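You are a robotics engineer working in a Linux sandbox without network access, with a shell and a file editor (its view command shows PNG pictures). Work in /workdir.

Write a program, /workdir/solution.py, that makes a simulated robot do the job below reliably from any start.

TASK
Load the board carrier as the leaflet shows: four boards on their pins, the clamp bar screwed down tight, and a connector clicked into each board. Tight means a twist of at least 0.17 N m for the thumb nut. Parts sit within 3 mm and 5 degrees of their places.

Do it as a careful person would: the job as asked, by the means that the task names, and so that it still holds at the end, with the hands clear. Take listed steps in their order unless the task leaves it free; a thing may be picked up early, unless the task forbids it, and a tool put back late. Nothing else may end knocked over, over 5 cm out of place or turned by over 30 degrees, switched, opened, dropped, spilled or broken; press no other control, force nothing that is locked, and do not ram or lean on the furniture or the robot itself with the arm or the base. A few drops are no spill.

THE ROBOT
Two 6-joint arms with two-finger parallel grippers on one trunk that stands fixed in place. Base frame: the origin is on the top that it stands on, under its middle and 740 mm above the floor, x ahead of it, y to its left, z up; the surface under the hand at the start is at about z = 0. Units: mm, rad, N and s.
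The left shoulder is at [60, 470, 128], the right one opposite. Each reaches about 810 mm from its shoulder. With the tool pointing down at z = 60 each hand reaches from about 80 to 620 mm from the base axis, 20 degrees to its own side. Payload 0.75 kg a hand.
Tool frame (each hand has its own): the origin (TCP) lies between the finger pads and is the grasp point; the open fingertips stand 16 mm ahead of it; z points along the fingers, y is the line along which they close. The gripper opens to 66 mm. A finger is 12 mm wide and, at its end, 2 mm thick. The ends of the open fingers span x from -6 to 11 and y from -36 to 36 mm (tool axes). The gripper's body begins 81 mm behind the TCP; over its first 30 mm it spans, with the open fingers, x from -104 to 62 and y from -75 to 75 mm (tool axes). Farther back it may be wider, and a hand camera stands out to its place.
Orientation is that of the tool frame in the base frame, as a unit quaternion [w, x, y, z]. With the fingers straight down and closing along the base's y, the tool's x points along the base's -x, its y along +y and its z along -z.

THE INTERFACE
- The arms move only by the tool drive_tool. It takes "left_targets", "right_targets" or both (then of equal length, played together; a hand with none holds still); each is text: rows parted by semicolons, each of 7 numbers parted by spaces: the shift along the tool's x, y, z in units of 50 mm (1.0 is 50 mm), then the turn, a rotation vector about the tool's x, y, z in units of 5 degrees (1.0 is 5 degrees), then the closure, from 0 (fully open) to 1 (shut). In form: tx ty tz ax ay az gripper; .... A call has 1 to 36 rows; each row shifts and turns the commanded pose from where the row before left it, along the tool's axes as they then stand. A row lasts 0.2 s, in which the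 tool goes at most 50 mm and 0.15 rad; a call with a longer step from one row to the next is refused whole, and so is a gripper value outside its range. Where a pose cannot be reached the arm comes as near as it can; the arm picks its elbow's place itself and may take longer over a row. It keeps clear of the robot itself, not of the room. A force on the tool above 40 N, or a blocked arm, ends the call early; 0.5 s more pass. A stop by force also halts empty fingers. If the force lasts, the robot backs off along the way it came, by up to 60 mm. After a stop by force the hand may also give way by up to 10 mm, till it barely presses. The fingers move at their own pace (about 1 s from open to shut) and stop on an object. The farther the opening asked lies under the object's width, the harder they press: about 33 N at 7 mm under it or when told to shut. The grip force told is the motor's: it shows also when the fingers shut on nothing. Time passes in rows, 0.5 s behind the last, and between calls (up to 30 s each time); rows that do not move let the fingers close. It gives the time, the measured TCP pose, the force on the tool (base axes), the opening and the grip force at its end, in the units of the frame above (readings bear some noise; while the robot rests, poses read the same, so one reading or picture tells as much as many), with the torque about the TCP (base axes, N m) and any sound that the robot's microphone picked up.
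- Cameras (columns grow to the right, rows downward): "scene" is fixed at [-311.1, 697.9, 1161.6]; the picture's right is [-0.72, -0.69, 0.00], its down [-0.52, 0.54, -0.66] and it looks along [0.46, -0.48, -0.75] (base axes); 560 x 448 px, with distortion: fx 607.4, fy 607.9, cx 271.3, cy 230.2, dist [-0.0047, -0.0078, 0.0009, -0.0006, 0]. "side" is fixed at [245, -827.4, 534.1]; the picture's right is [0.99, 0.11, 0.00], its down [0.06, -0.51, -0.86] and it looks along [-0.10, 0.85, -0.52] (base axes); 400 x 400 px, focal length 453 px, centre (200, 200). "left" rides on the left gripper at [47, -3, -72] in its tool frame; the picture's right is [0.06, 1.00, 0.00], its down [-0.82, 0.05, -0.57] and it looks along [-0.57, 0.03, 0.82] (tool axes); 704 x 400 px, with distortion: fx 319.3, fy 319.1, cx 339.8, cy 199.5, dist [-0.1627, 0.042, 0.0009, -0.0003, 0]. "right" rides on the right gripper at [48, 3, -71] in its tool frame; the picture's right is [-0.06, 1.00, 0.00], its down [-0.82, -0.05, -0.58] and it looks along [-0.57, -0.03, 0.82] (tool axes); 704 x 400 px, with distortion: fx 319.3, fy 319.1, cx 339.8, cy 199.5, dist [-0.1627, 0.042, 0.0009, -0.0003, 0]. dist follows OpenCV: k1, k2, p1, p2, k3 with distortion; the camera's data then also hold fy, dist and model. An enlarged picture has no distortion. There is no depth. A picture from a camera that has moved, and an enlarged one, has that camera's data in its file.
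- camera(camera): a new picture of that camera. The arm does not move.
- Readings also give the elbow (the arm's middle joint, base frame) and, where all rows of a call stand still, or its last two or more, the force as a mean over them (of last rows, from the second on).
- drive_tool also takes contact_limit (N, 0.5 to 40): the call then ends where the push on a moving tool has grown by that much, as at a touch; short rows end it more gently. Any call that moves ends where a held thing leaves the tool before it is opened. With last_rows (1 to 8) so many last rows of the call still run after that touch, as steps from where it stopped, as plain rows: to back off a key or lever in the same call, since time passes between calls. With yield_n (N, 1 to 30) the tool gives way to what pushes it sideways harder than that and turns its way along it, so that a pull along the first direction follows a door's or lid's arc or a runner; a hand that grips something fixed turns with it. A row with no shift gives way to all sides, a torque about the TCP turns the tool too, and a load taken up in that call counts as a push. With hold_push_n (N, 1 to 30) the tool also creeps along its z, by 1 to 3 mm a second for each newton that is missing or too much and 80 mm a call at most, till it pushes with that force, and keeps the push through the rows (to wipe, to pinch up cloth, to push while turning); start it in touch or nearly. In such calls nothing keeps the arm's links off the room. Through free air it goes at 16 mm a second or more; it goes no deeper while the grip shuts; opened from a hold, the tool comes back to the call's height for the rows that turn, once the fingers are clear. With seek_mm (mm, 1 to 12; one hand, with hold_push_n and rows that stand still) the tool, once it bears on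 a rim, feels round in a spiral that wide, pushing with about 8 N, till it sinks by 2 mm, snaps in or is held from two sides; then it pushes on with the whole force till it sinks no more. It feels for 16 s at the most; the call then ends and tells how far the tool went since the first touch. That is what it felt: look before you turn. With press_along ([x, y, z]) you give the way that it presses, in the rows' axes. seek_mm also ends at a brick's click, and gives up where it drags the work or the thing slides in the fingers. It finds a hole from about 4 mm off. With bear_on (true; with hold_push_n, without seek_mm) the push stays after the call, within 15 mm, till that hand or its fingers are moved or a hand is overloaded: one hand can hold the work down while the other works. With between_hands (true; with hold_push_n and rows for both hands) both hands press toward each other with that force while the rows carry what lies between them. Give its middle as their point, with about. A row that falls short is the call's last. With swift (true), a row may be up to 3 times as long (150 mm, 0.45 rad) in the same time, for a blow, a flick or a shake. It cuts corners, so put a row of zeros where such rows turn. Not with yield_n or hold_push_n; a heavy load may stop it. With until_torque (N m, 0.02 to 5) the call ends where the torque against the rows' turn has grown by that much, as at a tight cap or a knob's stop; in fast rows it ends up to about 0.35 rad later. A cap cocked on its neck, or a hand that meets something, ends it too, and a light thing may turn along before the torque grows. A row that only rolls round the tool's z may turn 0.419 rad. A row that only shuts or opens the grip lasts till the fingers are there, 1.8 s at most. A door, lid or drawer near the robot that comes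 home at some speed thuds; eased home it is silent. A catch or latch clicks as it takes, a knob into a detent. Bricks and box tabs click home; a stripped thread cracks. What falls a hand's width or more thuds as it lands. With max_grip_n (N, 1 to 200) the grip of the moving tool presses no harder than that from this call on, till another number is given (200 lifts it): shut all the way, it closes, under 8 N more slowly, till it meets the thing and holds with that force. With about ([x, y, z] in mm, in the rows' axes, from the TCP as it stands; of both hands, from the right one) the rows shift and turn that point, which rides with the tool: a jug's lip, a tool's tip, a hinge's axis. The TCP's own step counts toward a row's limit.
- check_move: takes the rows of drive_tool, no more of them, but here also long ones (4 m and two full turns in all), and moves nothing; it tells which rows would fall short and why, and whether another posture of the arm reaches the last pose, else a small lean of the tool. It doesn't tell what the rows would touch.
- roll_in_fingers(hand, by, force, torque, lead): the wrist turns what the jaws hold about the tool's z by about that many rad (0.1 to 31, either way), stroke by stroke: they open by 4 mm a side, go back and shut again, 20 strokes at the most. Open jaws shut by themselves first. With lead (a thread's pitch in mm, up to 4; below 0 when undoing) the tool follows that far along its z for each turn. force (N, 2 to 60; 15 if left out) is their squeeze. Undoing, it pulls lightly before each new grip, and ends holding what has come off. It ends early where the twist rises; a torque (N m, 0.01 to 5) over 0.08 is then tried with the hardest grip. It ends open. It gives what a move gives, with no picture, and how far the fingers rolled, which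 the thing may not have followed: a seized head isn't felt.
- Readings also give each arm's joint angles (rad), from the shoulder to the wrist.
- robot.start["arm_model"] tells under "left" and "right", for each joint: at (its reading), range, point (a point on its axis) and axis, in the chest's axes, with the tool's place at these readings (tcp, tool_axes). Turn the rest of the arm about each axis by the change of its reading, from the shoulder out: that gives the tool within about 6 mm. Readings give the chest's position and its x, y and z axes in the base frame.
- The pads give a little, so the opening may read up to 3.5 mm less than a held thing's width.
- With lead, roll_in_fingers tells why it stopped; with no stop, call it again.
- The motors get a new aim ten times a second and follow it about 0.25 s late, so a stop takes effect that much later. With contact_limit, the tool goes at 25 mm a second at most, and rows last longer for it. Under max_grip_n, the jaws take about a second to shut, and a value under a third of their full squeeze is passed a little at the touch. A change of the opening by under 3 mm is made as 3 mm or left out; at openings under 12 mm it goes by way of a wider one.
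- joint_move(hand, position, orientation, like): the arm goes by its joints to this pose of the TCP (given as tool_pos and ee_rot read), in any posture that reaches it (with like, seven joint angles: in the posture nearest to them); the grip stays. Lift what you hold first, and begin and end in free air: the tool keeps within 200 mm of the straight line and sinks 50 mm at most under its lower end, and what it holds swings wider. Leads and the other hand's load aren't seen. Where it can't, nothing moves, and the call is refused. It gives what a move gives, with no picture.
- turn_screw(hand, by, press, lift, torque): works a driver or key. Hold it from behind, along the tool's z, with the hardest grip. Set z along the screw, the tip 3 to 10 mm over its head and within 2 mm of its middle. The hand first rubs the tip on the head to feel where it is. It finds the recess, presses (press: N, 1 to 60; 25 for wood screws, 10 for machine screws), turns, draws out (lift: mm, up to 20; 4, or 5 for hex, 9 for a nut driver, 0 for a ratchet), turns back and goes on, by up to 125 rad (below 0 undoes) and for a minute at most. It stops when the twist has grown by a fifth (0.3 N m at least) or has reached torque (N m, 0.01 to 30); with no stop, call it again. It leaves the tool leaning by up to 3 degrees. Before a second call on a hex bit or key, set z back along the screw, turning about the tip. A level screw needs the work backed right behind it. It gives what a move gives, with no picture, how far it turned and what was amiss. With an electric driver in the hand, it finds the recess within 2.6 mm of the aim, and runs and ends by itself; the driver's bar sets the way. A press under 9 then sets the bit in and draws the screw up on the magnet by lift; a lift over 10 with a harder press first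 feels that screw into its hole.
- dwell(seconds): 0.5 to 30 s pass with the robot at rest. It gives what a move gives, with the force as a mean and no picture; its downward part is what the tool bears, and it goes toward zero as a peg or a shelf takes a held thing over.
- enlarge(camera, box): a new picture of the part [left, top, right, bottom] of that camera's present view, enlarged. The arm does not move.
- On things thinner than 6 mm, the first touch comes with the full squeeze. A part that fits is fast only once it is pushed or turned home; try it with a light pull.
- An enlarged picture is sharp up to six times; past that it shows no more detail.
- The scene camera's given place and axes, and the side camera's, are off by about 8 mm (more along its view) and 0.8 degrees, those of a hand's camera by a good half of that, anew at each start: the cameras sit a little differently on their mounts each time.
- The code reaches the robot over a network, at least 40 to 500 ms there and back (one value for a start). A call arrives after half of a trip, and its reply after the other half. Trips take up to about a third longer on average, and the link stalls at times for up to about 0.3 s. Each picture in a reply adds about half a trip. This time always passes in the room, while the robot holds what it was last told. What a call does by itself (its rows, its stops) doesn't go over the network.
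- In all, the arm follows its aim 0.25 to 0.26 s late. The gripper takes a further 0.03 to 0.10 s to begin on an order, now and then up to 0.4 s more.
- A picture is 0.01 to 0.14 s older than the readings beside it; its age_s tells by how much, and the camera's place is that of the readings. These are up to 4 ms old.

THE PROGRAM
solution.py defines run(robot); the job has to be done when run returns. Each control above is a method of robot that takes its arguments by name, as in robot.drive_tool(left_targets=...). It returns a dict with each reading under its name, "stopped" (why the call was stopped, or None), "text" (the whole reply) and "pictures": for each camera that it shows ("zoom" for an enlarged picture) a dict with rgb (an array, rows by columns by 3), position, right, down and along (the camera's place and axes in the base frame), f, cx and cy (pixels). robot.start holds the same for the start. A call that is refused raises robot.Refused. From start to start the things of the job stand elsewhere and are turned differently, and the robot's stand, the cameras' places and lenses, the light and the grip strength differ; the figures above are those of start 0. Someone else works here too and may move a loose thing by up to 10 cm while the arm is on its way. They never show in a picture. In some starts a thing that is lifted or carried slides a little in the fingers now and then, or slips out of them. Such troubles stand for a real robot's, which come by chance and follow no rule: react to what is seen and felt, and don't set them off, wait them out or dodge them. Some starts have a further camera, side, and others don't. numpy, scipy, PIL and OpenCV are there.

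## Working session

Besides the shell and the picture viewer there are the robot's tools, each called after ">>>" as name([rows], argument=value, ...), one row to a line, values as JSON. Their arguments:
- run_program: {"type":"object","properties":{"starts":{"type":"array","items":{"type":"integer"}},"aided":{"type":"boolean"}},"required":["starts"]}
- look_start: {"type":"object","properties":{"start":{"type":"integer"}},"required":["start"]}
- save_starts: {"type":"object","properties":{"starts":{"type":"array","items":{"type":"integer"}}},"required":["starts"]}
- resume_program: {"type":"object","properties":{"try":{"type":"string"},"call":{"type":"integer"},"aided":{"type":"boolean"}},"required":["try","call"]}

Start 0 reads:
t: 0.0
left_tool_pos: [395.3, 471.1, 203.0]
left_ee_rot: [-0.007, 0.0, 1.0, 0.0]
left_wrist_force: [-0.4, 0.6, -0.2]
left_wrist_torque: [0.0, 0.04, 0.0]
left_opening: 65.9
left_finger_force: 0.0
left_joint angles: [-0.003, -0.066, 0.0, 1.731, 0.0, 1.491, -0.003]
left_elbow: [99.9, 470.0, 431.2]
right_tool_pos: [276.1, -314.6, 303.7]
right_ee_rot: [-0.005, 0.0, 1.0, -0.004]
right_wrist_force: [0.8, 0.3, -0.5]
right_wrist_torque: [-0.02, -0.01, 0.0]
right_opening: 65.9
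right_finger_force: 0.1
right_joint angles: [0.625, -0.271, 0.0, 1.606, -0.002, 1.822, 0.623]
right_elbow: [42.0, -482.9, 433.0]
chest position: [-0.0, 0.0, 128.2]
chest axes: [[1.0, 0.0004, 0.0], [-0.0004, 1.0, 0.0], [0.0, 0.0, 1.0]]
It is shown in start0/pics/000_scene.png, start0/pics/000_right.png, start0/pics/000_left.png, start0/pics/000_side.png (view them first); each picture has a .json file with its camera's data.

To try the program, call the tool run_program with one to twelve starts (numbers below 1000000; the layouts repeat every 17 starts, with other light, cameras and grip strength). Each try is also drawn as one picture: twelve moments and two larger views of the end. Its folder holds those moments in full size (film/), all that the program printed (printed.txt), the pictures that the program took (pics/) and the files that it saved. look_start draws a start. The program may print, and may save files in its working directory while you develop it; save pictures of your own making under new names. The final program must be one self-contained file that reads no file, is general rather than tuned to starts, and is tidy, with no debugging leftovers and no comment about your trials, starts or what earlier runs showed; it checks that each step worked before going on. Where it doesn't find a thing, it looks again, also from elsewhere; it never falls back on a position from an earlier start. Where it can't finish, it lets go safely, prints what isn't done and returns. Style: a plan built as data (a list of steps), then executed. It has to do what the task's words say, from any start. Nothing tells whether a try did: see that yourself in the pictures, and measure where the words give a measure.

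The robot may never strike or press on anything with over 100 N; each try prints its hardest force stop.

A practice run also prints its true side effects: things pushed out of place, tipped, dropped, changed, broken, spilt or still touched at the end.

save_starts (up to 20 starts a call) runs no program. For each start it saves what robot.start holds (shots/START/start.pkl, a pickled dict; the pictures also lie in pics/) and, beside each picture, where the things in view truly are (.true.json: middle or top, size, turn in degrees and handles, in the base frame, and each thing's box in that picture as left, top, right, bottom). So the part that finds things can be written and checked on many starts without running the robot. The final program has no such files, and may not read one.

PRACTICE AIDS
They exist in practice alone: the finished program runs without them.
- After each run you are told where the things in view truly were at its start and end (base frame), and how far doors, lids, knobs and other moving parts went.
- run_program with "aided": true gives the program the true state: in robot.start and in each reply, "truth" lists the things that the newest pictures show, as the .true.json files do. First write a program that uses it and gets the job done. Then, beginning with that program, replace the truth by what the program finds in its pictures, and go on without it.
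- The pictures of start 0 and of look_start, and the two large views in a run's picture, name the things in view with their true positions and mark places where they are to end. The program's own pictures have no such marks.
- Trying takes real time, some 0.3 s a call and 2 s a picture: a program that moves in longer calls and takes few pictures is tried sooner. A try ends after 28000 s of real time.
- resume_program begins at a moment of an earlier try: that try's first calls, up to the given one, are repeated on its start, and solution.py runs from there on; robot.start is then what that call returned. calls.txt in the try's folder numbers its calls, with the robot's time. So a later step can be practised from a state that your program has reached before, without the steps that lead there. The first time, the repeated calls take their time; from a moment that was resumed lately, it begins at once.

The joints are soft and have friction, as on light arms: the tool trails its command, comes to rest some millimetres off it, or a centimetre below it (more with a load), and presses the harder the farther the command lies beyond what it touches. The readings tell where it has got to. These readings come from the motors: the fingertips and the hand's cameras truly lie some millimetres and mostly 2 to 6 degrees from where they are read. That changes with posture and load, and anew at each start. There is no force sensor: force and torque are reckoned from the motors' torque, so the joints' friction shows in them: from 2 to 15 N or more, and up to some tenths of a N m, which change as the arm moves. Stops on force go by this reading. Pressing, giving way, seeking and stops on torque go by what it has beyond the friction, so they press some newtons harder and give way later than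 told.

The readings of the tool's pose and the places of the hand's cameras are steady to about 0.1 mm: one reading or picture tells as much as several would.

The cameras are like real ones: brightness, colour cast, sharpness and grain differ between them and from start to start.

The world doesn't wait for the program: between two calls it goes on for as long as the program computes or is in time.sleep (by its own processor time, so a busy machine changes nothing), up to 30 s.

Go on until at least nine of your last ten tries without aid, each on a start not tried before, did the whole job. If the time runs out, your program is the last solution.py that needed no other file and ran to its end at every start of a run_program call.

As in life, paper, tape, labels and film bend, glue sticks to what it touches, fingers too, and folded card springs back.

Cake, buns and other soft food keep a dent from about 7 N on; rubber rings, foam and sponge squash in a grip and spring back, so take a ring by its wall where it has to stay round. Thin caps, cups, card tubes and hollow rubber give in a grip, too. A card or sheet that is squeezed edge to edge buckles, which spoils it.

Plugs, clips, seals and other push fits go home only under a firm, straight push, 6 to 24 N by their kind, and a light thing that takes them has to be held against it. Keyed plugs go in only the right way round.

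```bash
cd /workdir; ls -laR . | head -100; nproc; free -g; python3 -V
```

```text
.:
total 16
drwxr-xr-x  4 agent agent 4096 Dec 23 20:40 .
drwxr-xr-x 22 root  root  4096 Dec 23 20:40 ..
drwxr-xr-x  2 agent agent 4096 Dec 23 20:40 pics
drwxr-xr-x  3 agent agent 4096 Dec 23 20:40 start0

./pics:
total 8
drwxr-xr-x 2 agent agent 4096 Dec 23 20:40 .
drwxr-xr-x 4 agent agent 4096 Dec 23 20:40 ..

./start0:
total 12
drwxr-xr-x 3 agent agent 4096 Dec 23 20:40 .
drwxr-xr-x 4 agent agent 4096 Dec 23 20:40 ..
drwxr-xr-x 2 agent agent 4096 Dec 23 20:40 pics

./start0/pics:
total 1448
drwxr-xr-x 2 agent agent   4096 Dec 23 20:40 .
drwxr-xr-x 3 agent agent   4096 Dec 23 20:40 ..
-rw-r--r-- 1 agent agent    270 Jan  1  1970 000_left.json
-rw-r--r-- 1 agent agent 381114 Jan  1  1970 000_left.png
-rw-r--r-- 1 agent agent    276 Jan  1  1970 000_right.json
-rw-r--r-- 1 agent agent 405781 Jan  1  1970 000_right.png
-rw-r--r-- 1 agent agent    277 Jan  1  1970 000_scene.json
-rw-r--r-- 1 agent agent 374515 Jan  1  1970 000_scene.png
-rw-r--r-- 1 agent agent    194 Jan  1  1970 000_side.json
-rw-r--r-- 1 agent agent 284035 Jan  1  1970 000_side.png
2
               total        used        free      shared  buff/cache   available
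Mem:               3           0           3           0           0           3
Swap:              0           0           0
Python 3.13.15
```

View /workdir/start0/pics/000_scene.png

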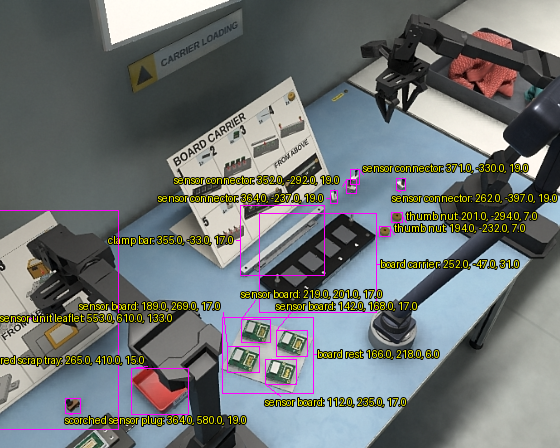

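View /workdir/start0/pics/000_right.png

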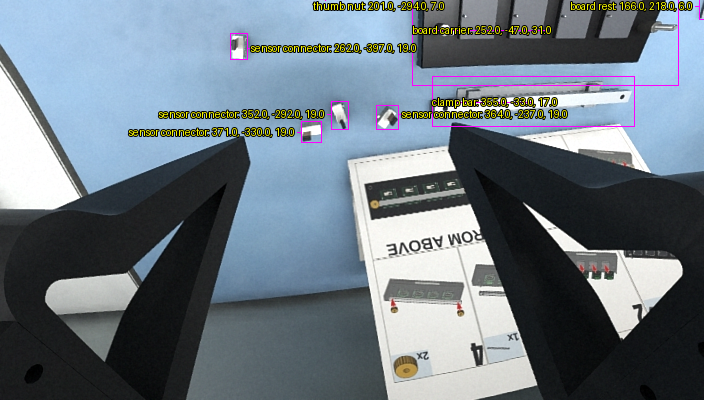

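View /workdir/start0/pics/000_left.png

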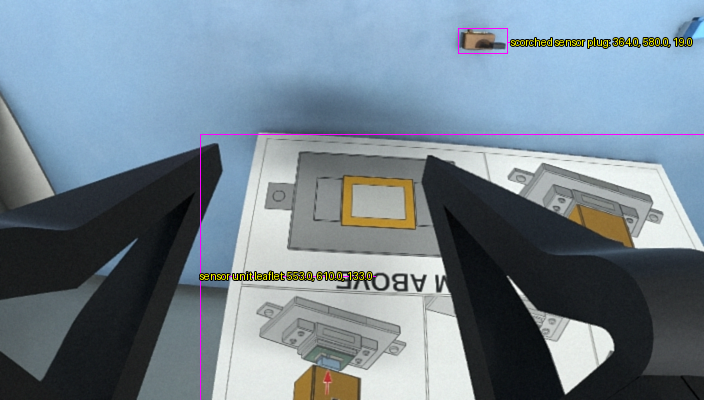

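View /workdir/start0/pics/000_side.png

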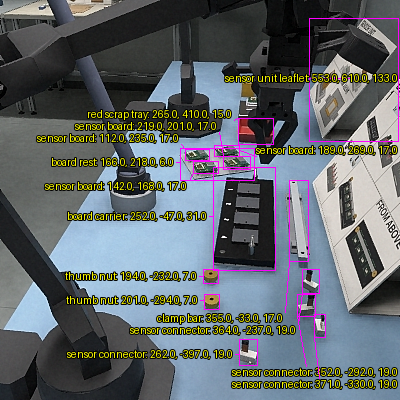

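>>> save_starts(starts=[0,1,2,3,4,5,6,7,8,9,10,11,12,13,14,15,16])

```text
shots/0: start.pkl, pics/000_scene.true.json, pics/000_right.true.json, pics/000_left.true.json, pics/000_side.true.json
shots/1: start.pkl, pics/000_scene.true.json, pics/000_right.true.json, pics/000_left.true.json, pics/000_side.true.json
shots/2: start.pkl, pics/000_scene.true.json, pics/000_right.true.json, pics/000_left.true.json, pics/000_side.true.json
shots/3: start.pkl, pics/000_scene.true.json, pics/000_right.true.json, pics/000_left.true.json, pics/000_side.true.json
shots/4: start.pkl, pics/000_scene.true.json, pics/000_right.true.json, pics/000_left.true.json, pics/000_side.true.json
shots/5: start.pkl, pics/000_scene.true.json, pics/000_right.true.json, pics/000_left.true.json, pics/000_side.true.json
shots/6: start.pkl, pics/000_scene.true.json, pics/000_right.true.json, pics/000_left.true.json, pics/000_side.true.json
shots/7: start.pkl, pics/000_scene.true.json, pics/000_right.true.json, pics/000_left.true.json, pics/000_side.true.json
shots/8: start.pkl, pics/000_scene.true.json, pics/000_right.true.json, pics/000_left.true.json, pics/000_side.true.json
shots/9: start.pkl, pics/000_scene.true.json, pics/000_right.true.json, pics/000_left.true.json, pics/000_side.true.json
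shots/10: start.pkl, pics/000_scene.true.json, pics/000_right.true.json, pics/000_left.true.json, pics/000_side.true.json
shots/11: start.pkl, pics/000_scene.true.json, pics/000_right.true.json, pics/000_left.true.json, pics/000_side.true.json
shots/12: start.pkl, pics/000_scene.true.json, pics/000_right.true.json, pics/000_left.true.json, pics/000_side.true.json
shots/13: start.pkl, pics/000_scene.true.json, pics/000_right.true.json, pics/000_left.true.json, pics/000_side.true.json
shots/14: start.pkl, pics/000_scene.true.json, pics/000_right.true.json, pics/000_left.true.json, pics/000_side.true.json
shots/15: start.pkl, pics/000_scene.true.json, pics/000_right.true.json, pics/000_left.true.json, pics/000_side.true.json
shots/16: start.pkl, pics/000_scene.true.json, pics/000_right.true.json, pics/000_left.true.json, pics/000_side.true.json
```

```bash
cd /workdir; for f in start0/pics/*.json; do echo $f; cat $f; echo; done; python3 -c "
import cv2, scipy, numpy, PIL; print(cv2.__version__, scipy.__version__, numpy.__version__, PIL.__version__)"; pip list 2>/dev/null
```

```text
start0/pics/000_left.json
{"position": [349.3, 468.2, 276.3], "right": [-0.061, 0.9982, 0.0011], "down": [0.8256, 0.0498, 0.5621], "along": [0.561, 0.0353, -0.8271], "f": 319.3, "cx": 339.8, "cy": 199.5, "fy": 319.1, "dist": [-0.1627, 0.042, 0.0009, -0.0003, 0], "model": "radial", "age_s": 0.03}
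start0/pics/000_right.json
{"position": [228.8, -310.7, 375.9], "right": [0.0592, 0.9982, -0.0095], "down": [0.8232, -0.0433, 0.5661], "along": [0.5647, -0.0414, -0.8243], "f": 319.3, "cx": 339.8, "cy": 199.5, "fy": 319.1, "dist": [-0.1627, 0.042, 0.0009, -0.0003, 0], "model": "radial", "age_s": 0.042}
start0/pics/000_scene.json
{"position": [-311.1, 697.9, 1161.6], "right": [-0.7197, -0.6943, 0.0], "down": [-0.521, 0.5401, -0.6609], "along": [0.4589, -0.4757, -0.7504], "f": 607.4, "cx": 271.3, "cy": 230.2, "fy": 607.9, "dist": [-0.0047, -0.0078, 0.0009, -0.0006, 0], "model": "radial", "age_s": 0.102}
start0/pics/000_side.json
{"position": [245.0, -827.4, 534.1], "right": [0.9937, 0.1124, 0.0], "down": [0.0581, -0.514, -0.8558], "along": [-0.0962, 0.8504, -0.5173], "f": 452.8, "cx": 200.0, "cy": 200.0, "age_s": 0.103}
4.12.0 1.16.1 2.3.5 12.3.0
```

```bash
cd /workdir; ls shots/0 shots/0/pics; cat shots/0/pics/000_scene.true.json; echo; cat shots/0/pics/000_right.true.json; python3 - <<'E'
import pickle
s=pickle.load(open('shots/0/start.pkl','rb'))
for k,v in s.items():
    if k=='pictures':
        for c,p in v.items(): print(c,{a:(b if a!='rgb' else b.shape) for a,b in p.items()})
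    else: print(k,':',v)
E
```

```text
shots/0:
pics
start.pkl

shots/0/pics:
000_left.json
000_left.png
000_left.true.json
000_right.json
000_right.png
000_right.true.json
000_scene.json
000_scene.png
000_scene.true.json
000_side.json
000_side.png
000_side.true.json
{"time_s": 0.0, "things": [{"name": "board carrier", "centre": [252.0, -47.0, 31.0], "size": [300.0, 110.0, 63.0], "yaw": -91.0, "tilt": 0, "foot_top_z": [0.0, 63.0], "box": [259, 213, 376, 312]}, {"name": "sensor board", "centre": [112.0, 235.0, 17.0], "size": [44.0, 54.0, 11.0], "yaw": -64.0, "tilt": 0, "foot_top_z": [12.0, 23.0], "box": [265, 359, 296, 384]}, {"name": "sensor board", "centre": [142.0, 168.0, 17.0], "size": [44.0, 54.0, 11.0], "yaw": -69.0, "tilt": 0, "foot_top_z": [12.0, 23.0], "box": [276, 330, 307, 356]}, {"name": "sensor board", "centre": [189.0, 269.0, 17.0], "size": [44.0, 54.0, 11.0], "yaw": -67.0, "tilt": 0, "foot_top_z": [12.0, 23.0], "box": [227, 346, 259, 372]}, {"name": "sensor board", "centre": [219.0, 201.0, 17.0], "size": [44.0, 54.0, 11.0], "yaw": -63.0, "tilt": 0, "foot_top_z": [12.0, 23.0], "box": [241, 319, 270, 342]}, {"name": "clamp bar", "centre": [355.0, -33.0, 17.0], "size": [290.0, 16.0, 10.0], "yaw": -90.0, "tilt": 0, "foot_top_z": [12.0, 22.0], "box": [240, 205, 324, 275]}, {"name": "sensor connector", "centre": [262.0, -397.0, 19.0], "size": [24.0, 14.0, 38.0], "yaw": -13.0, "tilt": 0, "foot_top_z": [0.0, 38.0], "box": [396, 178, 405, 190]}, {"name": "sensor connector", "centre": [364.0, -237.0, 19.0], "size": [24.0, 14.0, 38.0], "yaw": -39.0, "tilt": 0, "foot_top_z": [0.0, 38.0], "box": [330, 190, 337, 203]}, {"name": "sensor connector", "centre": [352.0, -292.0, 19.0], "size": [24.0, 14.0, 38.0], "yaw": -164.0, "tilt": 0, "foot_top_z": [0.0, 38.0], "box": [346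, 179, 356, 193]}, {"name": "sensor connector", "centre": [371.0, -330.0, 19.0], "size": [24.0, 14.0, 38.0], "yaw": 92.0, "tilt": 0, "foot_top_z": [0.0, 38.0], "box": [350, 169, 359, 184]}, {"name": "thumb nut", "centre": [194.0, -232.0, 7.0], "size": [24.0, 24.0, 14.0], "yaw": -72.0, "tilt": 0, "foot_top_z": [0.0, 14.0], "box": [379, 226, 390, 236]}, {"name": "thumb nut", "centre": [201.0, -294.0, 7.0], "size": [24.0, 24.0, 14.0], "yaw": 35.0, "tilt": 0, "foot_top_z": [0.0, 14.0], "box": [391, 212, 402, 222]}, {"name": "scorched sensor plug", "centre": [364.0, 580.0, 19.0], "size": [24.0, 14.0, 38.0], "yaw": -84.0, "tilt": 0, "foot_top_z": [0.0, 38.0], "box": [65, 398, 80, 413]}, {"name": "sensor unit leaflet", "centre": [553.0, 610.0, 133.0], "size": [420.0, 193.0, 265.0], "yaw": -90.0, "tilt": 0, "foot_top_z": [0.0, 265.0], "box": [-20, 210, 118, 429]}, {"name": "red scrap tray", "centre": [265.0, 410.0, 15.0], "size": [120.0, 100.0, 30.0], "yaw": -90.0, "tilt": 0, "foot_top_z": [0.0, 30.0], "box": [131, 368, 188, 414]}, {"name": "board rest", "centre": [166.0, 218.0, 6.0], "size": [140.0, 160.0, 12.0], "yaw": -66.0, "tilt": 0, "foot_top_z": [0.0, 12.0], "box": [222, 317, 313, 393]}]}
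{"time_s": 0.0, "things": [{"name": "board carrier", "centre": [252.0, -47.0, 31.0], "size": [300.0, 110.0, 63.0], "yaw": -91.0, "tilt": 0, "foot_top_z": [0.0, 63.0], "box": [412, -23, 678, 85]}, {"name": "sensor board", "centre": [112.0, 235.0, 17.0], "size": [44.0, 54.0, 11.0], "yaw": -64.0, "tilt": 0, "foot_top_z": [12.0, 23.0]}, {"name": "sensor board", "centre": [142.0, 168.0, 17.0], "size": [44.0, 54.0, 11.0], "yaw": -69.0, "tilt": 0, "foot_top_z": [12.0, 23.0]}, {"name": "sensor board", "centre": [189.0, 269.0, 17.0], "size": [44.0, 54.0, 11.0], "yaw": -67.0, "tilt": 0, "foot_top_z": [12.0, 23.0]}, {"name": "sensor board", "centre": [219.0, 201.0, 17.0], "size": [44.0, 54.0, 11.0], "yaw": -63.0, "tilt": 0, "foot_top_z": [12.0, 23.0]}, {"name": "clamp bar", "centre": [355.0, -33.0, 17.0], "size": [290.0, 16.0, 10.0], "yaw": -90.0, "tilt": 0, "foot_top_z": [12.0, 22.0], "box": [432, 76, 634, 126]}, {"name": "sensor connector", "centre": [262.0, -397.0, 19.0], "size": [24.0, 14.0, 38.0], "yaw": -13.0, "tilt": 0, "foot_top_z": [0.0, 38.0], "box": [230, 33, 247, 59]}, {"name": "sensor connector", "centre": [364.0, -237.0, 19.0], "size": [24.0, 14.0, 38.0], "yaw": -39.0, "tilt": 0, "foot_top_z": [0.0, 38.0], "box": [376, 105, 398, 129]}, {"name": "sensor connector", "centre": [352.0, -292.0, 19.0], "size": [24.0, 14.0, 38.0], "yaw": -164.0, "tilt": 0, "foot_top_z": [0.0, 38.0], "box": [331, 101, 348, 129]}, {"name": "sensor connector", "centre": [371.0, -330.0, 19.0], "size": [24.0, 14.0, 38.0], "yaw": 92.0, "tilt": 0, "foot_top_z": [0.0, 38.0], "box": [301, 121, 321, 142]}, {"name": "thumb nut", "centre": [194.0, -232.0, 7.0], "size": [24.0, 24.0, 14.0], "yaw": -72.0, "tilt": 0, "foot_top_z": [0.0, 14.0]}, {"name": "thumb nut", "centre": [201.0, -294.0, 7.0], "size": [24.0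, 24.0, 14.0], "yaw": 35.0, "tilt": 0, "foot_top_z": [0.0, 14.0], "box": [313, -25, 338, -13]}, {"name": "scorched sensor plug", "centre": [364.0, 580.0, 19.0], "size": [24.0, 14.0, 38.0], "yaw": -84.0, "tilt": 0, "foot_top_z": [0.0, 38.0]}, {"name": "sensor unit leaflet", "centre": [553.0, 610.0, 133.0], "size": [420.0, 193.0, 265.0], "yaw": -90.0, "tilt": 0, "foot_top_z": [0.0, 265.0]}, {"name": "red scrap tray", "centre": [265.0, 410.0, 15.0], "size": [120.0, 100.0, 30.0], "yaw": -90.0, "tilt": 0, "foot_top_z": [0.0, 30.0]}, {"name": "board rest", "centre": [166.0, 218.0, 6.0], "size": [140.0, 160.0, 12.0], "yaw": -66.0, "tilt": 0, "foot_top_z": [0.0, 12.0], "box": [699, -8, 709, 19]}]}stopped : None
text : t: 0.0
left_tool_pos: [395.3, 471.1, 203.0]
left_ee_rot: [-0.007, 0.0, 1.0, 0.0]
left_wrist_force: [-0.4, 0.6, -0.2]
left_wrist_torque: [0.0, 0.04, 0.0]
left_opening: 65.9
left_finger_force: 0.0
left_joint angles: [-0.003, -0.066, 0.0, 1.731, 0.0, 1.491, -0.003]
left_elbow: [99.9, 470.0, 431.2]
right_tool_pos: [276.1, -314.6, 303.7]
right_ee_rot: [-0.005, 0.0, 1.0, -0.004]
right_wrist_force: [0.8, 0.3, -0.5]
right_wrist_torque: [-0.02, -0.01, 0.0]
right_opening: 65.9
right_finger_force: 0.1
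right_joint angles: [0.625, -0.271, 0.0, 1.606, -0.002, 1.822, 0.623]
right_elbow: [42.0, -482.9, 433.0]
chest position: [-0.0, 0.0, 128.2]
chest axes: [[1.0, 0.0004, 0.0], [-0.0004, 1.0, 0.0], [0.0, 0.0, 1.0]]
t : 0.0
left_tool_pos : [395.3, 471.1, 203.0]
left_ee_rot : [-0.007, 0.0, 1.0, 0.0]
left_wrist_force : [-0.4, 0.6, -0.2]
left_wrist_torque : [0.0, 0.04, 0.0]
left_opening : 65.9
left_finger_force : 0.0
left_joint angles : [-0.003, -0.066, 0.0, 1.731, 0.0, 1.491, -0.003]
left_elbow : [99.9, 470.0, 431.2]
right_tool_pos : [276.1, -314.6, 303.7]
right_ee_rot : [-0.005, 0.0, 1.0, -0.004]
right_wrist_force : [0.8, 0.3, -0.5]
right_wrist_torque : [-0.02, -0.01, 0.0]
right_opening : 65.9
right_finger_force : 0.1
right_joint angles : [0.625, -0.271, 0.0, 1.606, -0.002, 1.822, 0.623]
right_elbow : [42.0, -482.9, 433.0]
chest position : [-0.0, 0.0, 128.2]
chest axes : [[1.0, 0.0004, 0.0], [-0.0004, 1.0, 0.0], [0.0, 0.0, 1.0]]
scene {'position': array([-311.1,  697.9, 1161.6]), 'right': array([-0.7197, -0.6943,  0.    ]), 'down': array([-0.521 ,  0.5401, -0.6609]), 'along': array([ 0.4589, -0.4757, -0.7504]), 'f': 607.4, 'cx': 271.3, 'cy': 230.2, 'fy': 607.9, 'dist': array([-0.0047, -0.0078,  0.0009, -0.0006,  0.    ]), 'model': 'radial', 'age_s': 0.102, 'rgb': (448, 560, 3)}
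right {'position': array([ 228.8, -310.7,  375.9]), 'right': array([ 0.0592,  0.9982, -0.0095]), 'down': array([ 0.8232, -0.0433,  0.5661]), 'along': array([ 0.5647, -0.0414, -0.8243]), 'f': 319.3, 'cx': 339.8, 'cy': 199.5, 'fy': 319.1, 'dist': array([-0.1627,  0.042 ,  0.0009, -0.0003,  0.    ]), 'model': 'radial', 'age_s': 0.042, 'rgb': (400, 704, 3)}
left {'position': array([349.3, 468.2, 276.3]), 'right': array([-0.061 ,  0.9982,  0.0011]), 'down': array([0.8256, 0.0498, 0.5621]), 'along': array([ 0.561 ,  0.0353, -0.8271]), 'f': 319.3, 'cx': 339.8, 'cy': 199.5, 'fy': 319.1, 'dist': array([-0.1627,  0.042 ,  0.0009, -0.0003,  0.    ]), 'model': 'radial', 'age_s': 0.03, 'rgb': (400, 704, 3)}
side {'position': array([ 245. , -827.4,  534.1]), 'right': array([0.9937, 0.1124, 0.    ]), 'down': array([ 0.0581, -0.514 , -0.8558]), 'along': array([-0.0962,  0.8504, -0.5173]), 'f': 452.8, 'cx': 200.0, 'cy': 200.0, 'age_s': 0.103, 'rgb': (400, 400, 3)}
arm_model : {'left': {'at': [-0.00279, -0.0658, 0.0, 1.73189, 0.00017, 1.49051, -0.00314], 'range': [[-3.05433, 3.05433], [-1.81514, 1.22173], [0.0, 0.0], [0.03491, 3.10669], [-3.05433, 3.05433], [-1.8326, 2.19911], [-3.05433, 3.05433]], 'point': [[60.0, 470.0, -48.0], [60.0, 470.0, 0.0], [60.0, 470.0, 0.0], [99.7, 470.1, 303.3], [298.8, 470.7, 284.3], [398.3, 470.9, 274.8], [396.8, 470.9, 170.0]], 'axis': [[0.0, 0.0, -1.0], [-0.0028, 1.0, 0.0], [0.0, 0.0, 0.0], [-0.0028, 1.0, 0.0], [-0.9955, -0.0028, 0.0951], [-0.0028, 1.0, -0.0002], [0.0149, 0.0002, 0.9999]], 'slides': [False, False, False, False, False, False, False], 'tcp': [395.4, 470.9, 75.0], 'tool_axes': [[-0.9999, -0.0004, 0.0141], [-0.0004, 1.0, -0.0002], [-0.0141, -0.0002, -0.9999]]}, 'right': {'at': [0.62413, -0.27122, 0.0, 1.60535, -0.00157, 1.8216, 0.62291], 'range':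 [[-3.05433, 3.05433], [-1.81514, 1.22173], [0.0, 0.0], [0.03491, 3.10669], [-3.05433, 3.05433], [-1.8326, 2.19911], [-3.05433, 3.05433]], 'point': [[60.0, -470.0, -48.0], [60.0, -470.0, 0.0], [60.0, -470.0, 0.0], [41.3, -483.4, 305.0], [199.1, -369.8, 351.9], [278.0, -313.0, 375.4], [276.9, -314.0, 270.6]], 'axis': [[0.0, 0.0, 1.0], [-0.5844, 0.8115, 0.0], [0.0, 0.0, 0.0], [-0.5844, 0.8115, 0.0], [0.7888, 0.5681, 0.2345], [-0.5841, 0.8117, -0.0014], [-0.0105, -0.0094, -0.9999]], 'slides': [False, False, False, False, False, False, False], 'tcp': [275.9, -314.9, 175.7], 'tool_axes': [[-1.0, -0.0001, 0.0098], [-0.0002, 1.0, -0.0094], [-0.0097, -0.0094, -0.9999]]}}
```

```bash
cd /workdir; mkdir -p v; python3 - <<'E'
import cv2, numpy as np
ims=[cv2.imread(f'shots/{i}/pics/000_scene.png') for i in range(17)]
print([im.shape for im in ims])
for k in range(3):
    sub=ims[k*6:(k+1)*6]
    while len(sub)<6: sub.append(np.zeros_like(ims[0]))
    cv2.imwrite(f'v/scenes{k}.png',np.vstack([np.hstack(sub[:3]),np.hstack(sub[3:])]))
E
```

```text
[(448, 560, 3), (448, 560, 3), (448, 560, 3), (448, 560, 3), (448, 560, 3), (448, 560, 3), (448, 560, 3), (448, 560, 3), (448, 560, 3), (448, 560, 3), (448, 560, 3), (448, 560, 3), (448, 560, 3), (448, 560, 3), (448, 560, 3), (448, 560, 3), (448, 560, 3)]
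```

View /workdir/v/scenes0.png

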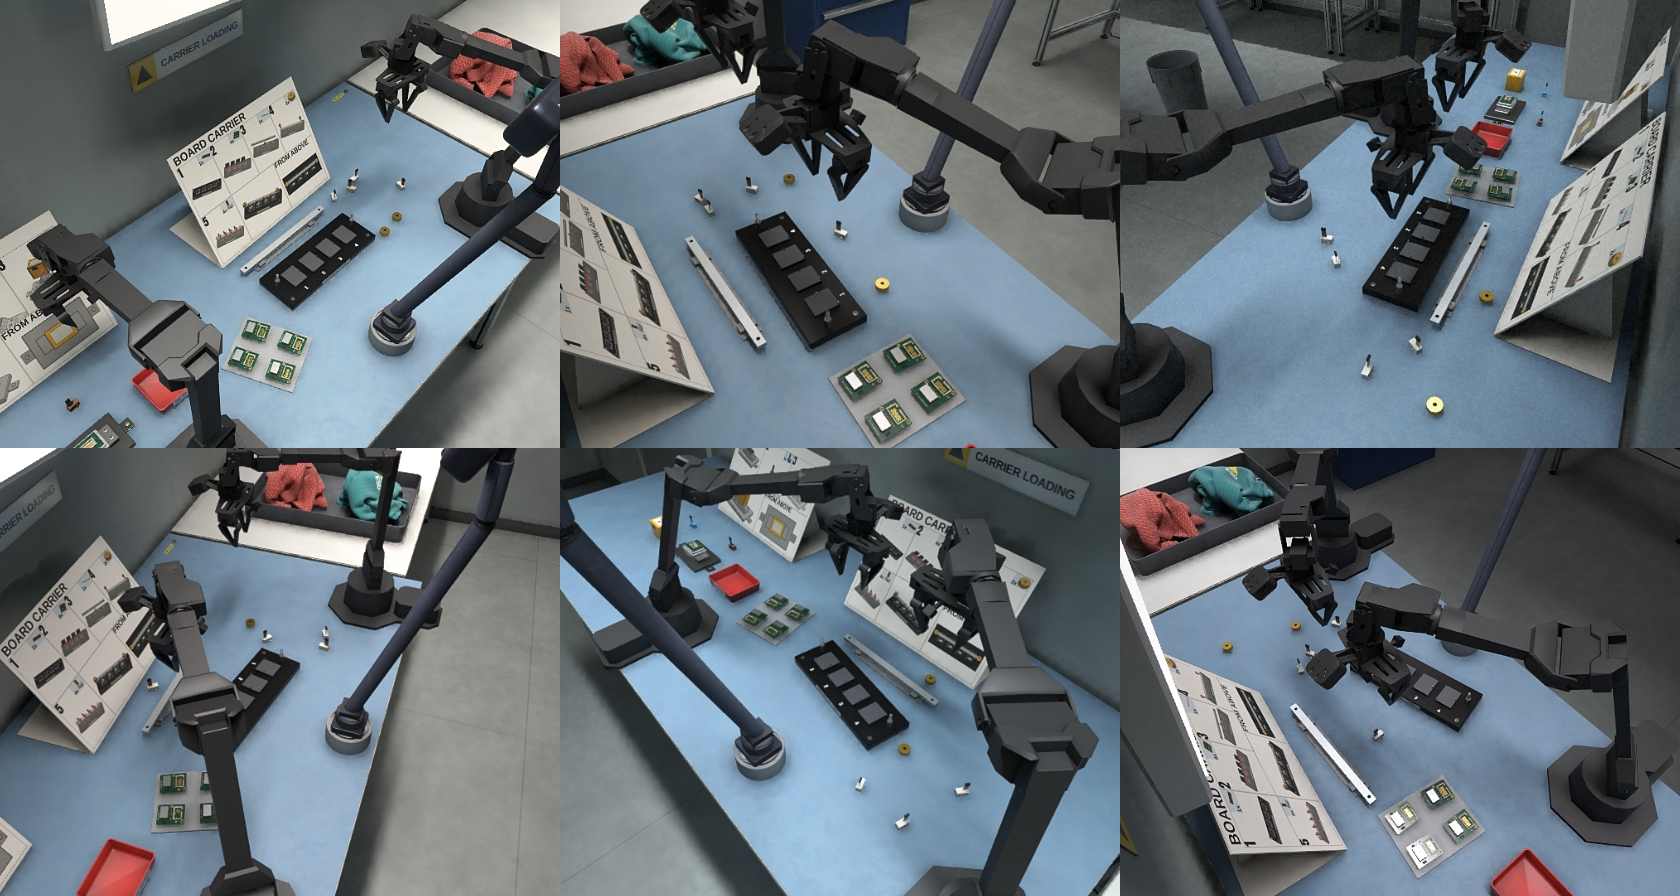

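View /workdir/v/scenes1.png

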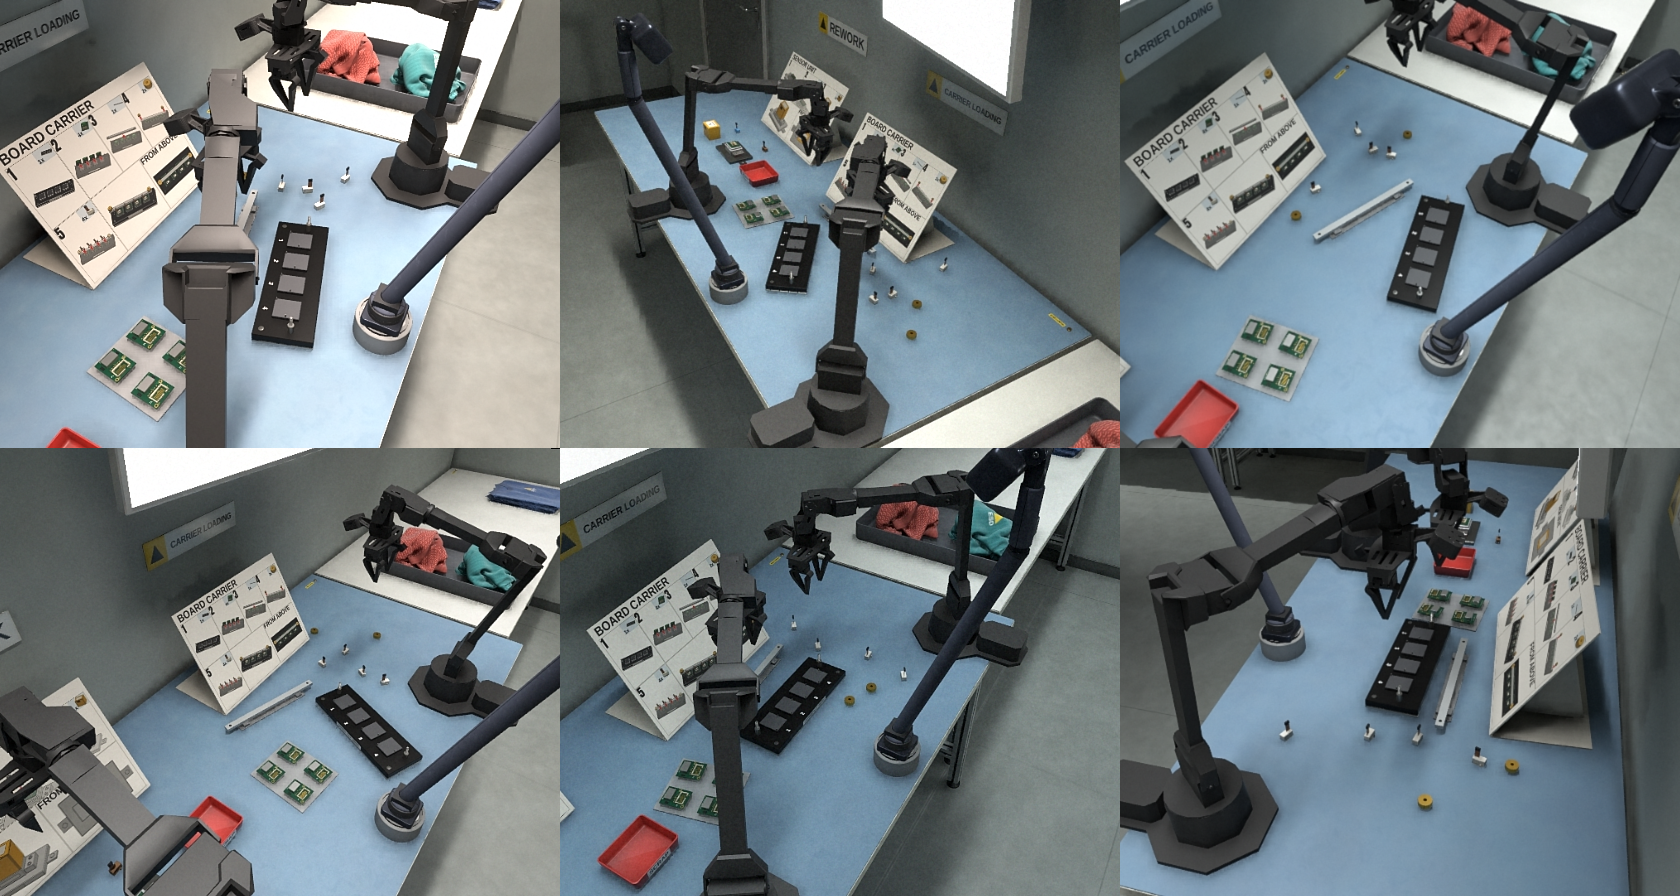

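```bash
cd /workdir; python3 - <<'E'
import json,pickle,glob
for i in range(17):
    s=pickle.load(open(f'shots/{i}/start.pkl','rb'))
    T={}
    for f in glob.glob(f'shots/{i}/pics/*.true.json'):
        for t in json.load(open(f))['things']:
            T[(t['name'],tuple(t['centre']))]=t
    print(i,list(s['pictures']),'L',s['left_tool_pos'],'R',s['right_tool_pos'], 'scene',s['pictures']['scene']['position'])
    d={}
    for (n,c),t in T.items(): d.setdefault(n,[]).append(f"({c[0]:.0f},{c[1]:.0f},{t['yaw']:.0f})")
    print('    ','; '.join(n.replace('sensor ','')+' '+''.join(v) for n,v in d.items()))
E
```

```text
0 ['scene', 'right', 'left', 'side'] L [395.3, 471.1, 203.0] R [276.1, -314.6, 303.7] scene [-311.1  697.9 1161.6]
     board carrier (252,-47,-91); board (112,235,-64)(142,168,-69)(189,269,-67)(219,201,-63); clamp bar (355,-33,-90); connector (262,-397,-13)(364,-237,-39)(352,-292,-164)(371,-330,92); thumb nut (194,-232,-72)(201,-294,35); scorched plug (364,580,-84); unit leaflet (553,610,-90); red scrap tray (265,410,-90); board rest (166,218,-66)
1 ['scene', 'right', 'left', 'side'] L [280.1, 67.5, 266.8] R [284.6, -210.0, 321.7] scene [586.9 535.5 729.6]
     board carrier (302,-3,-93); board (251,310,-91)(247,237,-96)(335,306,-94)(331,232,-90); clamp bar (429,-47,-89); connector (257,-264,126)(175,-45,115)(360,-296,-72)(359,-253,-89); thumb nut (187,103,-153)(173,-247,109); bar rest (429,-47,-89); board rest (291,271,-93); carrier leaflet (612,-90,-92)
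2 ['scene', 'right', 'left', 'side'] L [318.6, 152.2, 270.0] R [333.7, -113.4, 218.4] scene [ 570.5 -647.2  677.3]
     board carrier (323,-3,-88); board (317,314,-80)(327,240,-85)(400,325,-83)(410,252,-79); clamp bar (420,-20,-90); connector (409,-214,149)(137,-61,16)(358,-291,-84)(188,-106,136); thumb nut (478,-299,3)(481,-62,-142); bar rest (420,-20,-90); board rest (364,283,-82); carrier leaflet (616,74,-91); red scrap tray (315,460,-90)
3 ['scene', 'right', 'left', 'side'] L [342.8, 80.7, 217.6] R [375.0, -333.3, 242.0] scene [-111.4  842.7 1049.9]
     board carrier (245,-33,79); board (204,278,-66)(231,209,-71)(282,309,-69)(309,240,-65); clamp bar (423,-2,-90); connector (272,-241,-125)(126,-260,-7)(473,7,-138)(135,-305,-62); thumb nut (369,37,-28)(335,-285,60); bar rest (423,-2,-90); board rest (256,259,-68); carrier leaflet (609,16,-88); red scrap tray (315,460,-90)
4 ['scene', 'right', 'left', 'side'] L [334.9, 110.1, 238.4] R [319.9, -147.8, 257.5] scene [-226.6 -463.5  820. ]
     board carrier (249,14,-98); board (228,356,-76)(243,284,-81)(310,374,-79)(325,301,-75); clamp bar (365,2,-88); connector (112,-175,25)(251,-310,148)(428,-264,-170)(117,-280,169); thumb nut (421,-82,91)(235,-175,-28); bar rest (365,2,-88); carrier leaflet (560,53,-86); board rest (277,329,-78)
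5 ['scene', 'right', 'left', 'side'] L [336.5, 104.0, 218.8] R [329.6, -125.4, 219.3] scene [608.8 487.4 870. ]
     board carrier (180,32,107); board (328,344,-94)(321,270,-99)(412,336,-97)(405,262,-93); clamp bar (435,60,-89); connector (215,-240,-57)(368,-171,73)(331,90,-177)(323,-196,116); thumb nut (303,-297,-32)(473,-343,115); bar rest (435,60,-89); board rest (367,303,-96); carrier leaflet (595,25,-96)
6 ['scene', 'right', 'left', 'side'] L [288.2, 8.2, 217.7] R [282.1, -213.5, 293.9] scene [-64.8 563.2 754.2]
     board carrier (188,-33,107); board (290,287,-94)(283,213,-99)(374,279,-97)(367,205,-93); clamp bar (348,-94,-75); connector (342,-289,103)(234,-268,61)(283,-310,36)(217,-391,77); thumb nut (432,-207,-180)(442,-281,-135); bar rest (348,-94,-75); board rest (328,246,-96); carrier leaflet (621,-46,-90)
7 ['scene', 'right', 'left', 'side'] L [364.2, 203.6, 219.1] R [327.2, -130.9, 218.9] scene [ -388.8 -1184.2  1062.3]
     board carrier (217,47,-126); board (199,351,-93)(193,277,-98)(283,344,-96)(276,270,-92); clamp bar (414,93,-87); connector (563,-189,-159)(372,-218,9)(381,-109,41)(317,-210,100); thumb nut (328,-362,-53)(406,-279,17); bar rest (414,93,-87); carrier leaflet (566,96,-88); board rest (238,310,-95); red scrap tray (315,510,-90)
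8 ['scene', 'right', 'left', 'side'] L [395.0, 469.9, 203.4] R [357.1, -457.6, 305.8] scene [-128.2  441.6 1004. ]
     board carrier (145,-199,105); board (245,218,-76)(261,145,-81)(327,235,-79)(343,163,-75); clamp bar (332,-223,-110); connector (474,-215,-115)(378,-418,-161)(503,-447,147)(428,-409,-121); thumb nut (464,-122,163)(381,-509,31); scorched plug (414,530,-84); red scrap tray (315,360,-90); unit leaflet (603,560,-90); board rest (294,190,-78)
9 ['scene', 'right', 'left', 'side'] L [397.2, 469.4, 295.1] R [313.2, -462.8, 300.5] scene [-103.6  584.7  888.6]
     board carrier (180,-194,156); board (214,68,-93)(207,-5,-98)(297,61,-96)(291,-13,-92); clamp bar (427,-117,-106); connector (407,-357,-17)(217,-390,-129)(289,-390,-33)(378,-450,-98); thumb nut (515,-485,-138)(335,-581,92); scorched plug (414,430,-84); unit leaflet (604,460,-90); red scrap tray (315,260,-90); carrier leaflet (605,-234,-90)
10 ['scene', 'right', 'left', 'side'] L [348.0, 57.2, 216.8] R [351.0, -225.2, 218.5] scene [-334.   812.8 1035.6]
     board carrier (281,-25,-90); board (261,307,-73)(280,235,-78)(342,328,-76)(361,257,-72); clamp bar (414,-37,-85); connector (99,-246,-57)(213,-271,-85)(452,-277,127)(345,-236,-53); thumb nut (173,-99,-60)(149,-166,158); bar rest (414,-37,-85); carrier leaflet (571,8,-88); board rest (311,282,-75)
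11 ['scene', 'right', 'left', 'side'] L [340.4, 92.1, 243.1] R [299.9, -186.5, 290.4] scene [  506.7 -1008.    837. ]
     board carrier (296,-1,-93); board (306,289,-95)(297,215,-100)(389,279,-98)(380,205,-94); clamp bar (394,-36,-91); connector (356,-213,-103)(478,-240,-15)(110,-262,-113)(266,-225,78); thumb nut (401,-357,32)(537,-240,-45); carrier leaflet (568,48,-86); bar rest (394,-36,-91); board rest (343,247,-97); red scrap tray (315,460,-90)
12 ['scene', 'right', 'left', 'side'] L [324.4, 136.9, 218.3] R [363.9, -204.0, 218.1] scene [-293.9  648.5  677.6]
     board carrier (243,-18,-89); board (207,311,-104)(187,239,-109)(288,287,-107)(267,216,-103); clamp bar (395,5,-93); connector (92,9,-93)(330,-220,-100)(141,59,-11)(360,-286,52); thumb nut (432,-340,-39)(181,-271,147); board rest (237,263,-106); bar rest (395,5,-93); carrier leaflet (544,-56,-91); red scrap tray (265,460,-90)
13 ['scene', 'right', 'left', 'side'] L [348.0, 53.2, 218.0] R [379.4, -255.4, 219.8] scene [ -82.7  756.8 1135.4]
     board carrier (290,-24,77); board (222,326,-89)(221,252,-94)(306,324,-92)(305,250,-88); clamp bar (438,27,-93); connector (141,-338,-165)(459,-228,-61)(372,-240,178)(244,-255,115); thumb nut (441,-274,-171)(408,-365,94); bar rest (438,27,-93); carrier leaflet (582,72,-88); board rest (264,288,-91)
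14 ['scene', 'right', 'left', 'side'] L [338.6, 95.5, 217.9] R [309.0, -169.4, 253.2] scene [-404.2  771.9  783.3]
     board carrier (256,-47,-90); board (157,259,-75)(174,186,-80)(238,278,-78)(255,206,-74); clamp bar (350,7,-88); connector (218,-230,29)(479,-267,-175)(177,-43,-93)(372,-218,-179); thumb nut (88,-74,31)(318,-360,22); bar rest (350,7,-88); carrier leaflet (530,-18,-90); board rest (206,232,-77); red scrap tray (265,460,-90)
15 ['scene', 'right', 'left', 'side'] L [331.1, 121.3, 243.3] R [302.3, -182.2, 275.5] scene [ 624.3 -631.5  623.5]
     board carrier (207,-26,135); board (190,262,-98)(178,189,-103)(273,248,-101)(260,175,-97); clamp bar (405,57,-96); connector (340,-211,140)(189,-248,177)(398,-269,-83)(446,-165,-128); thumb nut (213,-300,82)(309,-365,-12); bar rest (405,57,-96); board rest (225,218,-100); carrier leaflet (615,32,-90); red scrap tray (315,460,-90)
16 ['scene', 'right', 'left', 'side'] L [343.0, 79.6, 218.6] R [331.2, -254.7, 267.3] scene [ 567.9 -730.8  717. ]
     board carrier (214,-145,-103); board (292,216,-96)(282,142,-101)(375,204,-99)(365,131,-95); clamp bar (362,-135,-83); connector (453,-198,-103)(361,-429,-90)(56,-309,165)(424,-95,54); thumb nut (367,-480,172)(431,-371,-147); board rest (329,173,-98); bar rest (362,-135,-83); red scrap tray (315,360,-90); carrier leaflet (604,-120,-90)
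```

```bash
cd /workdir; cat > solution.py <<'E'
import numpy as np, cv2
def run(robot):
    for i,b in enumerate([[0,50,230,280],[10,110,110,210],[70,80,170,180],[120,60,220,160],[40,190,140,290],[95,140,195,240]]):
        r=robot.enlarge(camera='scene',box=b)
        p=r['pictures']['zoom']
        print({k:(v if k!='rgb' else v.shape) for k,v in p.items()})
        print(r['text'])
    print(dir(robot))
E
```

```text
(no output)
```

>>> run_program(starts=[8], aided=true)

```text
start 8: the program ran to its end; ended at 2 s after 6 calls; force stops 0; side effects: none; picture: runs/002_start8/film.png
truly, at the start (base frame, mm): board carrier middle [145.0, -199.0, 31.0], turned 105.0 degrees; sensor board middle [245.0, 218.0, 17.0], turned -76.0 degrees; sensor board middle [261.0, 145.0, 17.0], turned -81.0 degrees; sensor board middle [327.0, 235.0, 17.0], turned -79.0 degrees; sensor board middle [343.0, 163.0, 17.0], turned -75.0 degrees; clamp bar middle [332.0, -223.0, 17.0], turned -110.0 degrees; sensor connector middle [474.0, -215.0, 19.0], turned -115.0 degrees; sensor connector middle [378.0, -418.0, 19.0], turned -161.0 degrees; sensor connector middle [503.0, -447.0, 19.0], turned 147.0 degrees; sensor connector middle [428.0, -409.0, 19.0], turned -121.0 degrees; thumb nut middle [464.0, -122.0, 7.0], turned 163.0 degrees; thumb nut middle [381.0, -509.0, 7.0], turned 31.0 degrees; scorched sensor plug middle [414.0, 530.0, 19.0], turned -84.0 degrees; red scrap tray middle [315.0, 360.0, 15.0], turned -90.0 degrees; sensor unit leaflet middle [603.0, 560.0, 133.0], turned -90.0 degrees; board rest middle [294.0, 190.0, 6.0], turned -78.0 degrees
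truly, at the end (base frame, mm): board carrier middle [145.0, -199.0, 31.0], turned 105.0 degrees; sensor board middle [245.0, 218.0, 17.0], turned -76.0 degrees; sensor board middle [261.0, 145.0, 17.0], turned -81.0 degrees; sensor board middle [327.0, 235.0, 17.0], turned -79.0 degrees; sensor board middle [343.0, 163.0, 17.0], turned -75.0 degrees; clamp bar middle [332.0, -223.0, 17.0], turned -110.0 degrees; sensor connector middle [474.0, -215.0, 19.0], turned -115.0 degrees; sensor connector middle [378.0, -418.0, 19.0], turned -161.0 degrees; sensor connector middle [503.0, -447.0, 19.0], turned 147.0 degrees; sensor connector middle [428.0, -409.0, 19.0], turned -121.0 degrees; thumb nut middle [464.0, -122.0, 7.0], turned 163.0 degrees; thumb nut middle [381.0, -509.0, 7.0], turned 31.0 degrees; scorched sensor plug middle [414.0, 530.0, 19.0], turned -84.0 degrees; red scrap tray middle [315.0, 360.0, 15.0], turned -90.0 degrees; sensor unit leaflet middle [603.0, 560.0, 133.0], turned -90.0 degrees; board rest middle [294.0, 190.0, 6.0], turned -78.0 degrees
{'position': array([-128.2,  441.6, 1004. ]), 'right': array([-0.8546, -0.5193,  0.    ]), 'down': array([-0.4091,  0.6733, -0.6159]), 'along': array([ 0.3198, -0.5263, -0.7878]), 'f': 1022.9, 'cx': 563.7, 'cy': 349.3, 'age_s': 0.103, 'rgb': (445, 560, 3)}
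1.93 times; it has an f, cx and cy of its own
{'position': array([-128.2,  441.6, 1004. ]), 'right': array([-0.8546, -0.5193,  0.    ]), 'down': array([-0.4091,  0.6733, -0.6159]), 'along': array([ 0.3198, -0.5263, -0.7878]), 'f': 2352.8, 'cx': 1220.0, 'cy': 535.2, 'age_s': 0.107, 'rgb': (445, 560, 3)}
4.44 times; it has an f, cx and cy of its own
{'position': array([-128.2,  441.6, 1004. ]), 'right': array([-0.8546, -0.5193,  0.    ]), 'down': array([-0.4091,  0.6733, -0.6159]), 'along': array([ 0.3198, -0.5263, -0.7878]), 'f': 2352.8, 'cx': 952.9, 'cy': 668.2, 'age_s': 0.078, 'rgb': (445, 560, 3)}
4.44 times; it has an f, cx and cy of its own
{'position': array([-128.2,  441.6, 1004. ]), 'right': array([-0.8546, -0.5193,  0.    ]), 'down': array([-0.4091,  0.6733, -0.6159]), 'along': array([ 0.3198, -0.5263, -0.7878]), 'f': 2354.8, 'cx': 730.9, 'cy': 757.6, 'age_s': 0.091, 'rgb': (445, 560, 3)}
4.45 times; it has an f, cx and cy of its own
{'position': array([-128.2,  441.6, 1004. ]), 'right': array([-0.8546, -0.5193,  0.    ]), 'down': array([-0.4091,  0.6733, -0.6159]), 'along': array([ 0.3198, -0.5263, -0.7878]), 'f': 2358.7, 'cx': 1087.9, 'cy': 179.4, 'age_s': 0.095, 'rgb': (445, 560, 3)}
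4.46 times; it has an f, cx and cy of its own
{'position': array([-128.2,  441.6, 1004. ]), 'right': array([-0.8546, -0.5193,  0.    ]), 'down': array([-0.4091,  0.6733, -0.6159]), 'along': array([ 0.3198, -0.5263, -0.7878]), 'f': 2356.7, 'cx': 842.4, 'cy': 401.8, 'age_s': 0.099, 'rgb': (445, 560, 3)}
4.45 times; it has an f, cx and cy of its own
['Refused', '__class__', '__delattr__', '__dict__', '__dir__', '__doc__', '__eq__', '__firstlineno__', '__format__', '__ge__', '__getattr__', '__getattribute__', '__getstate__', '__gt__', '__hash__', '__init__', '__init_subclass__', '__le__', '__lt__', '__module__', '__ne__', '__new__', '__reduce__', '__reduce_ex__', '__repr__', '__setattr__', '__sizeof__', '__static_attributes__', '__str__', '__subclasshook__', '__weakref__', '_answer', '_n', 'start']
```

```bash
cd /workdir; ls -R runs/002_start8; cat runs/002_start8/calls.txt; python3 - <<'E'
import cv2,glob,numpy as np
fs=sorted(glob.glob('runs/002_start8/pics/*zoom*.png'))
ims=[cv2.imread(f) for f in fs]
cv2.imwrite('v/a.png',np.vstack([np.hstack(ims[:3]),np.hstack(ims[3:])]))
E
```

```text
runs/002_start8:
calls.txt
film
film.png
pics
printed.txt
solution.py

runs/002_start8/film:
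00_0s.png
01_0s.png
02_0s.png
03_0s.png
04_0s.png
05_0s.png
06_2s.png
07_2s.png
08_2s.png
09_2s.png
10_2s.png
11_2s.png

runs/002_start8/pics:
000_left.json
000_left.png
000_right.json
000_right.png
000_scene.json
000_scene.png
000_side.json
000_side.png
001_zoom.json
001_zoom.png
002_zoom.json
002_zoom.png
003_zoom.json
003_zoom.png
004_zoom.json
004_zoom.png
005_zoom.json
005_zoom.png
006_zoom.json
006_zoom.png
1 0.1 s enlarge
2 0.4 s enlarge
3 0.7 s enlarge
4 0.9 s enlarge
5 1.2 s enlarge
6 1.5 s enlarge
```

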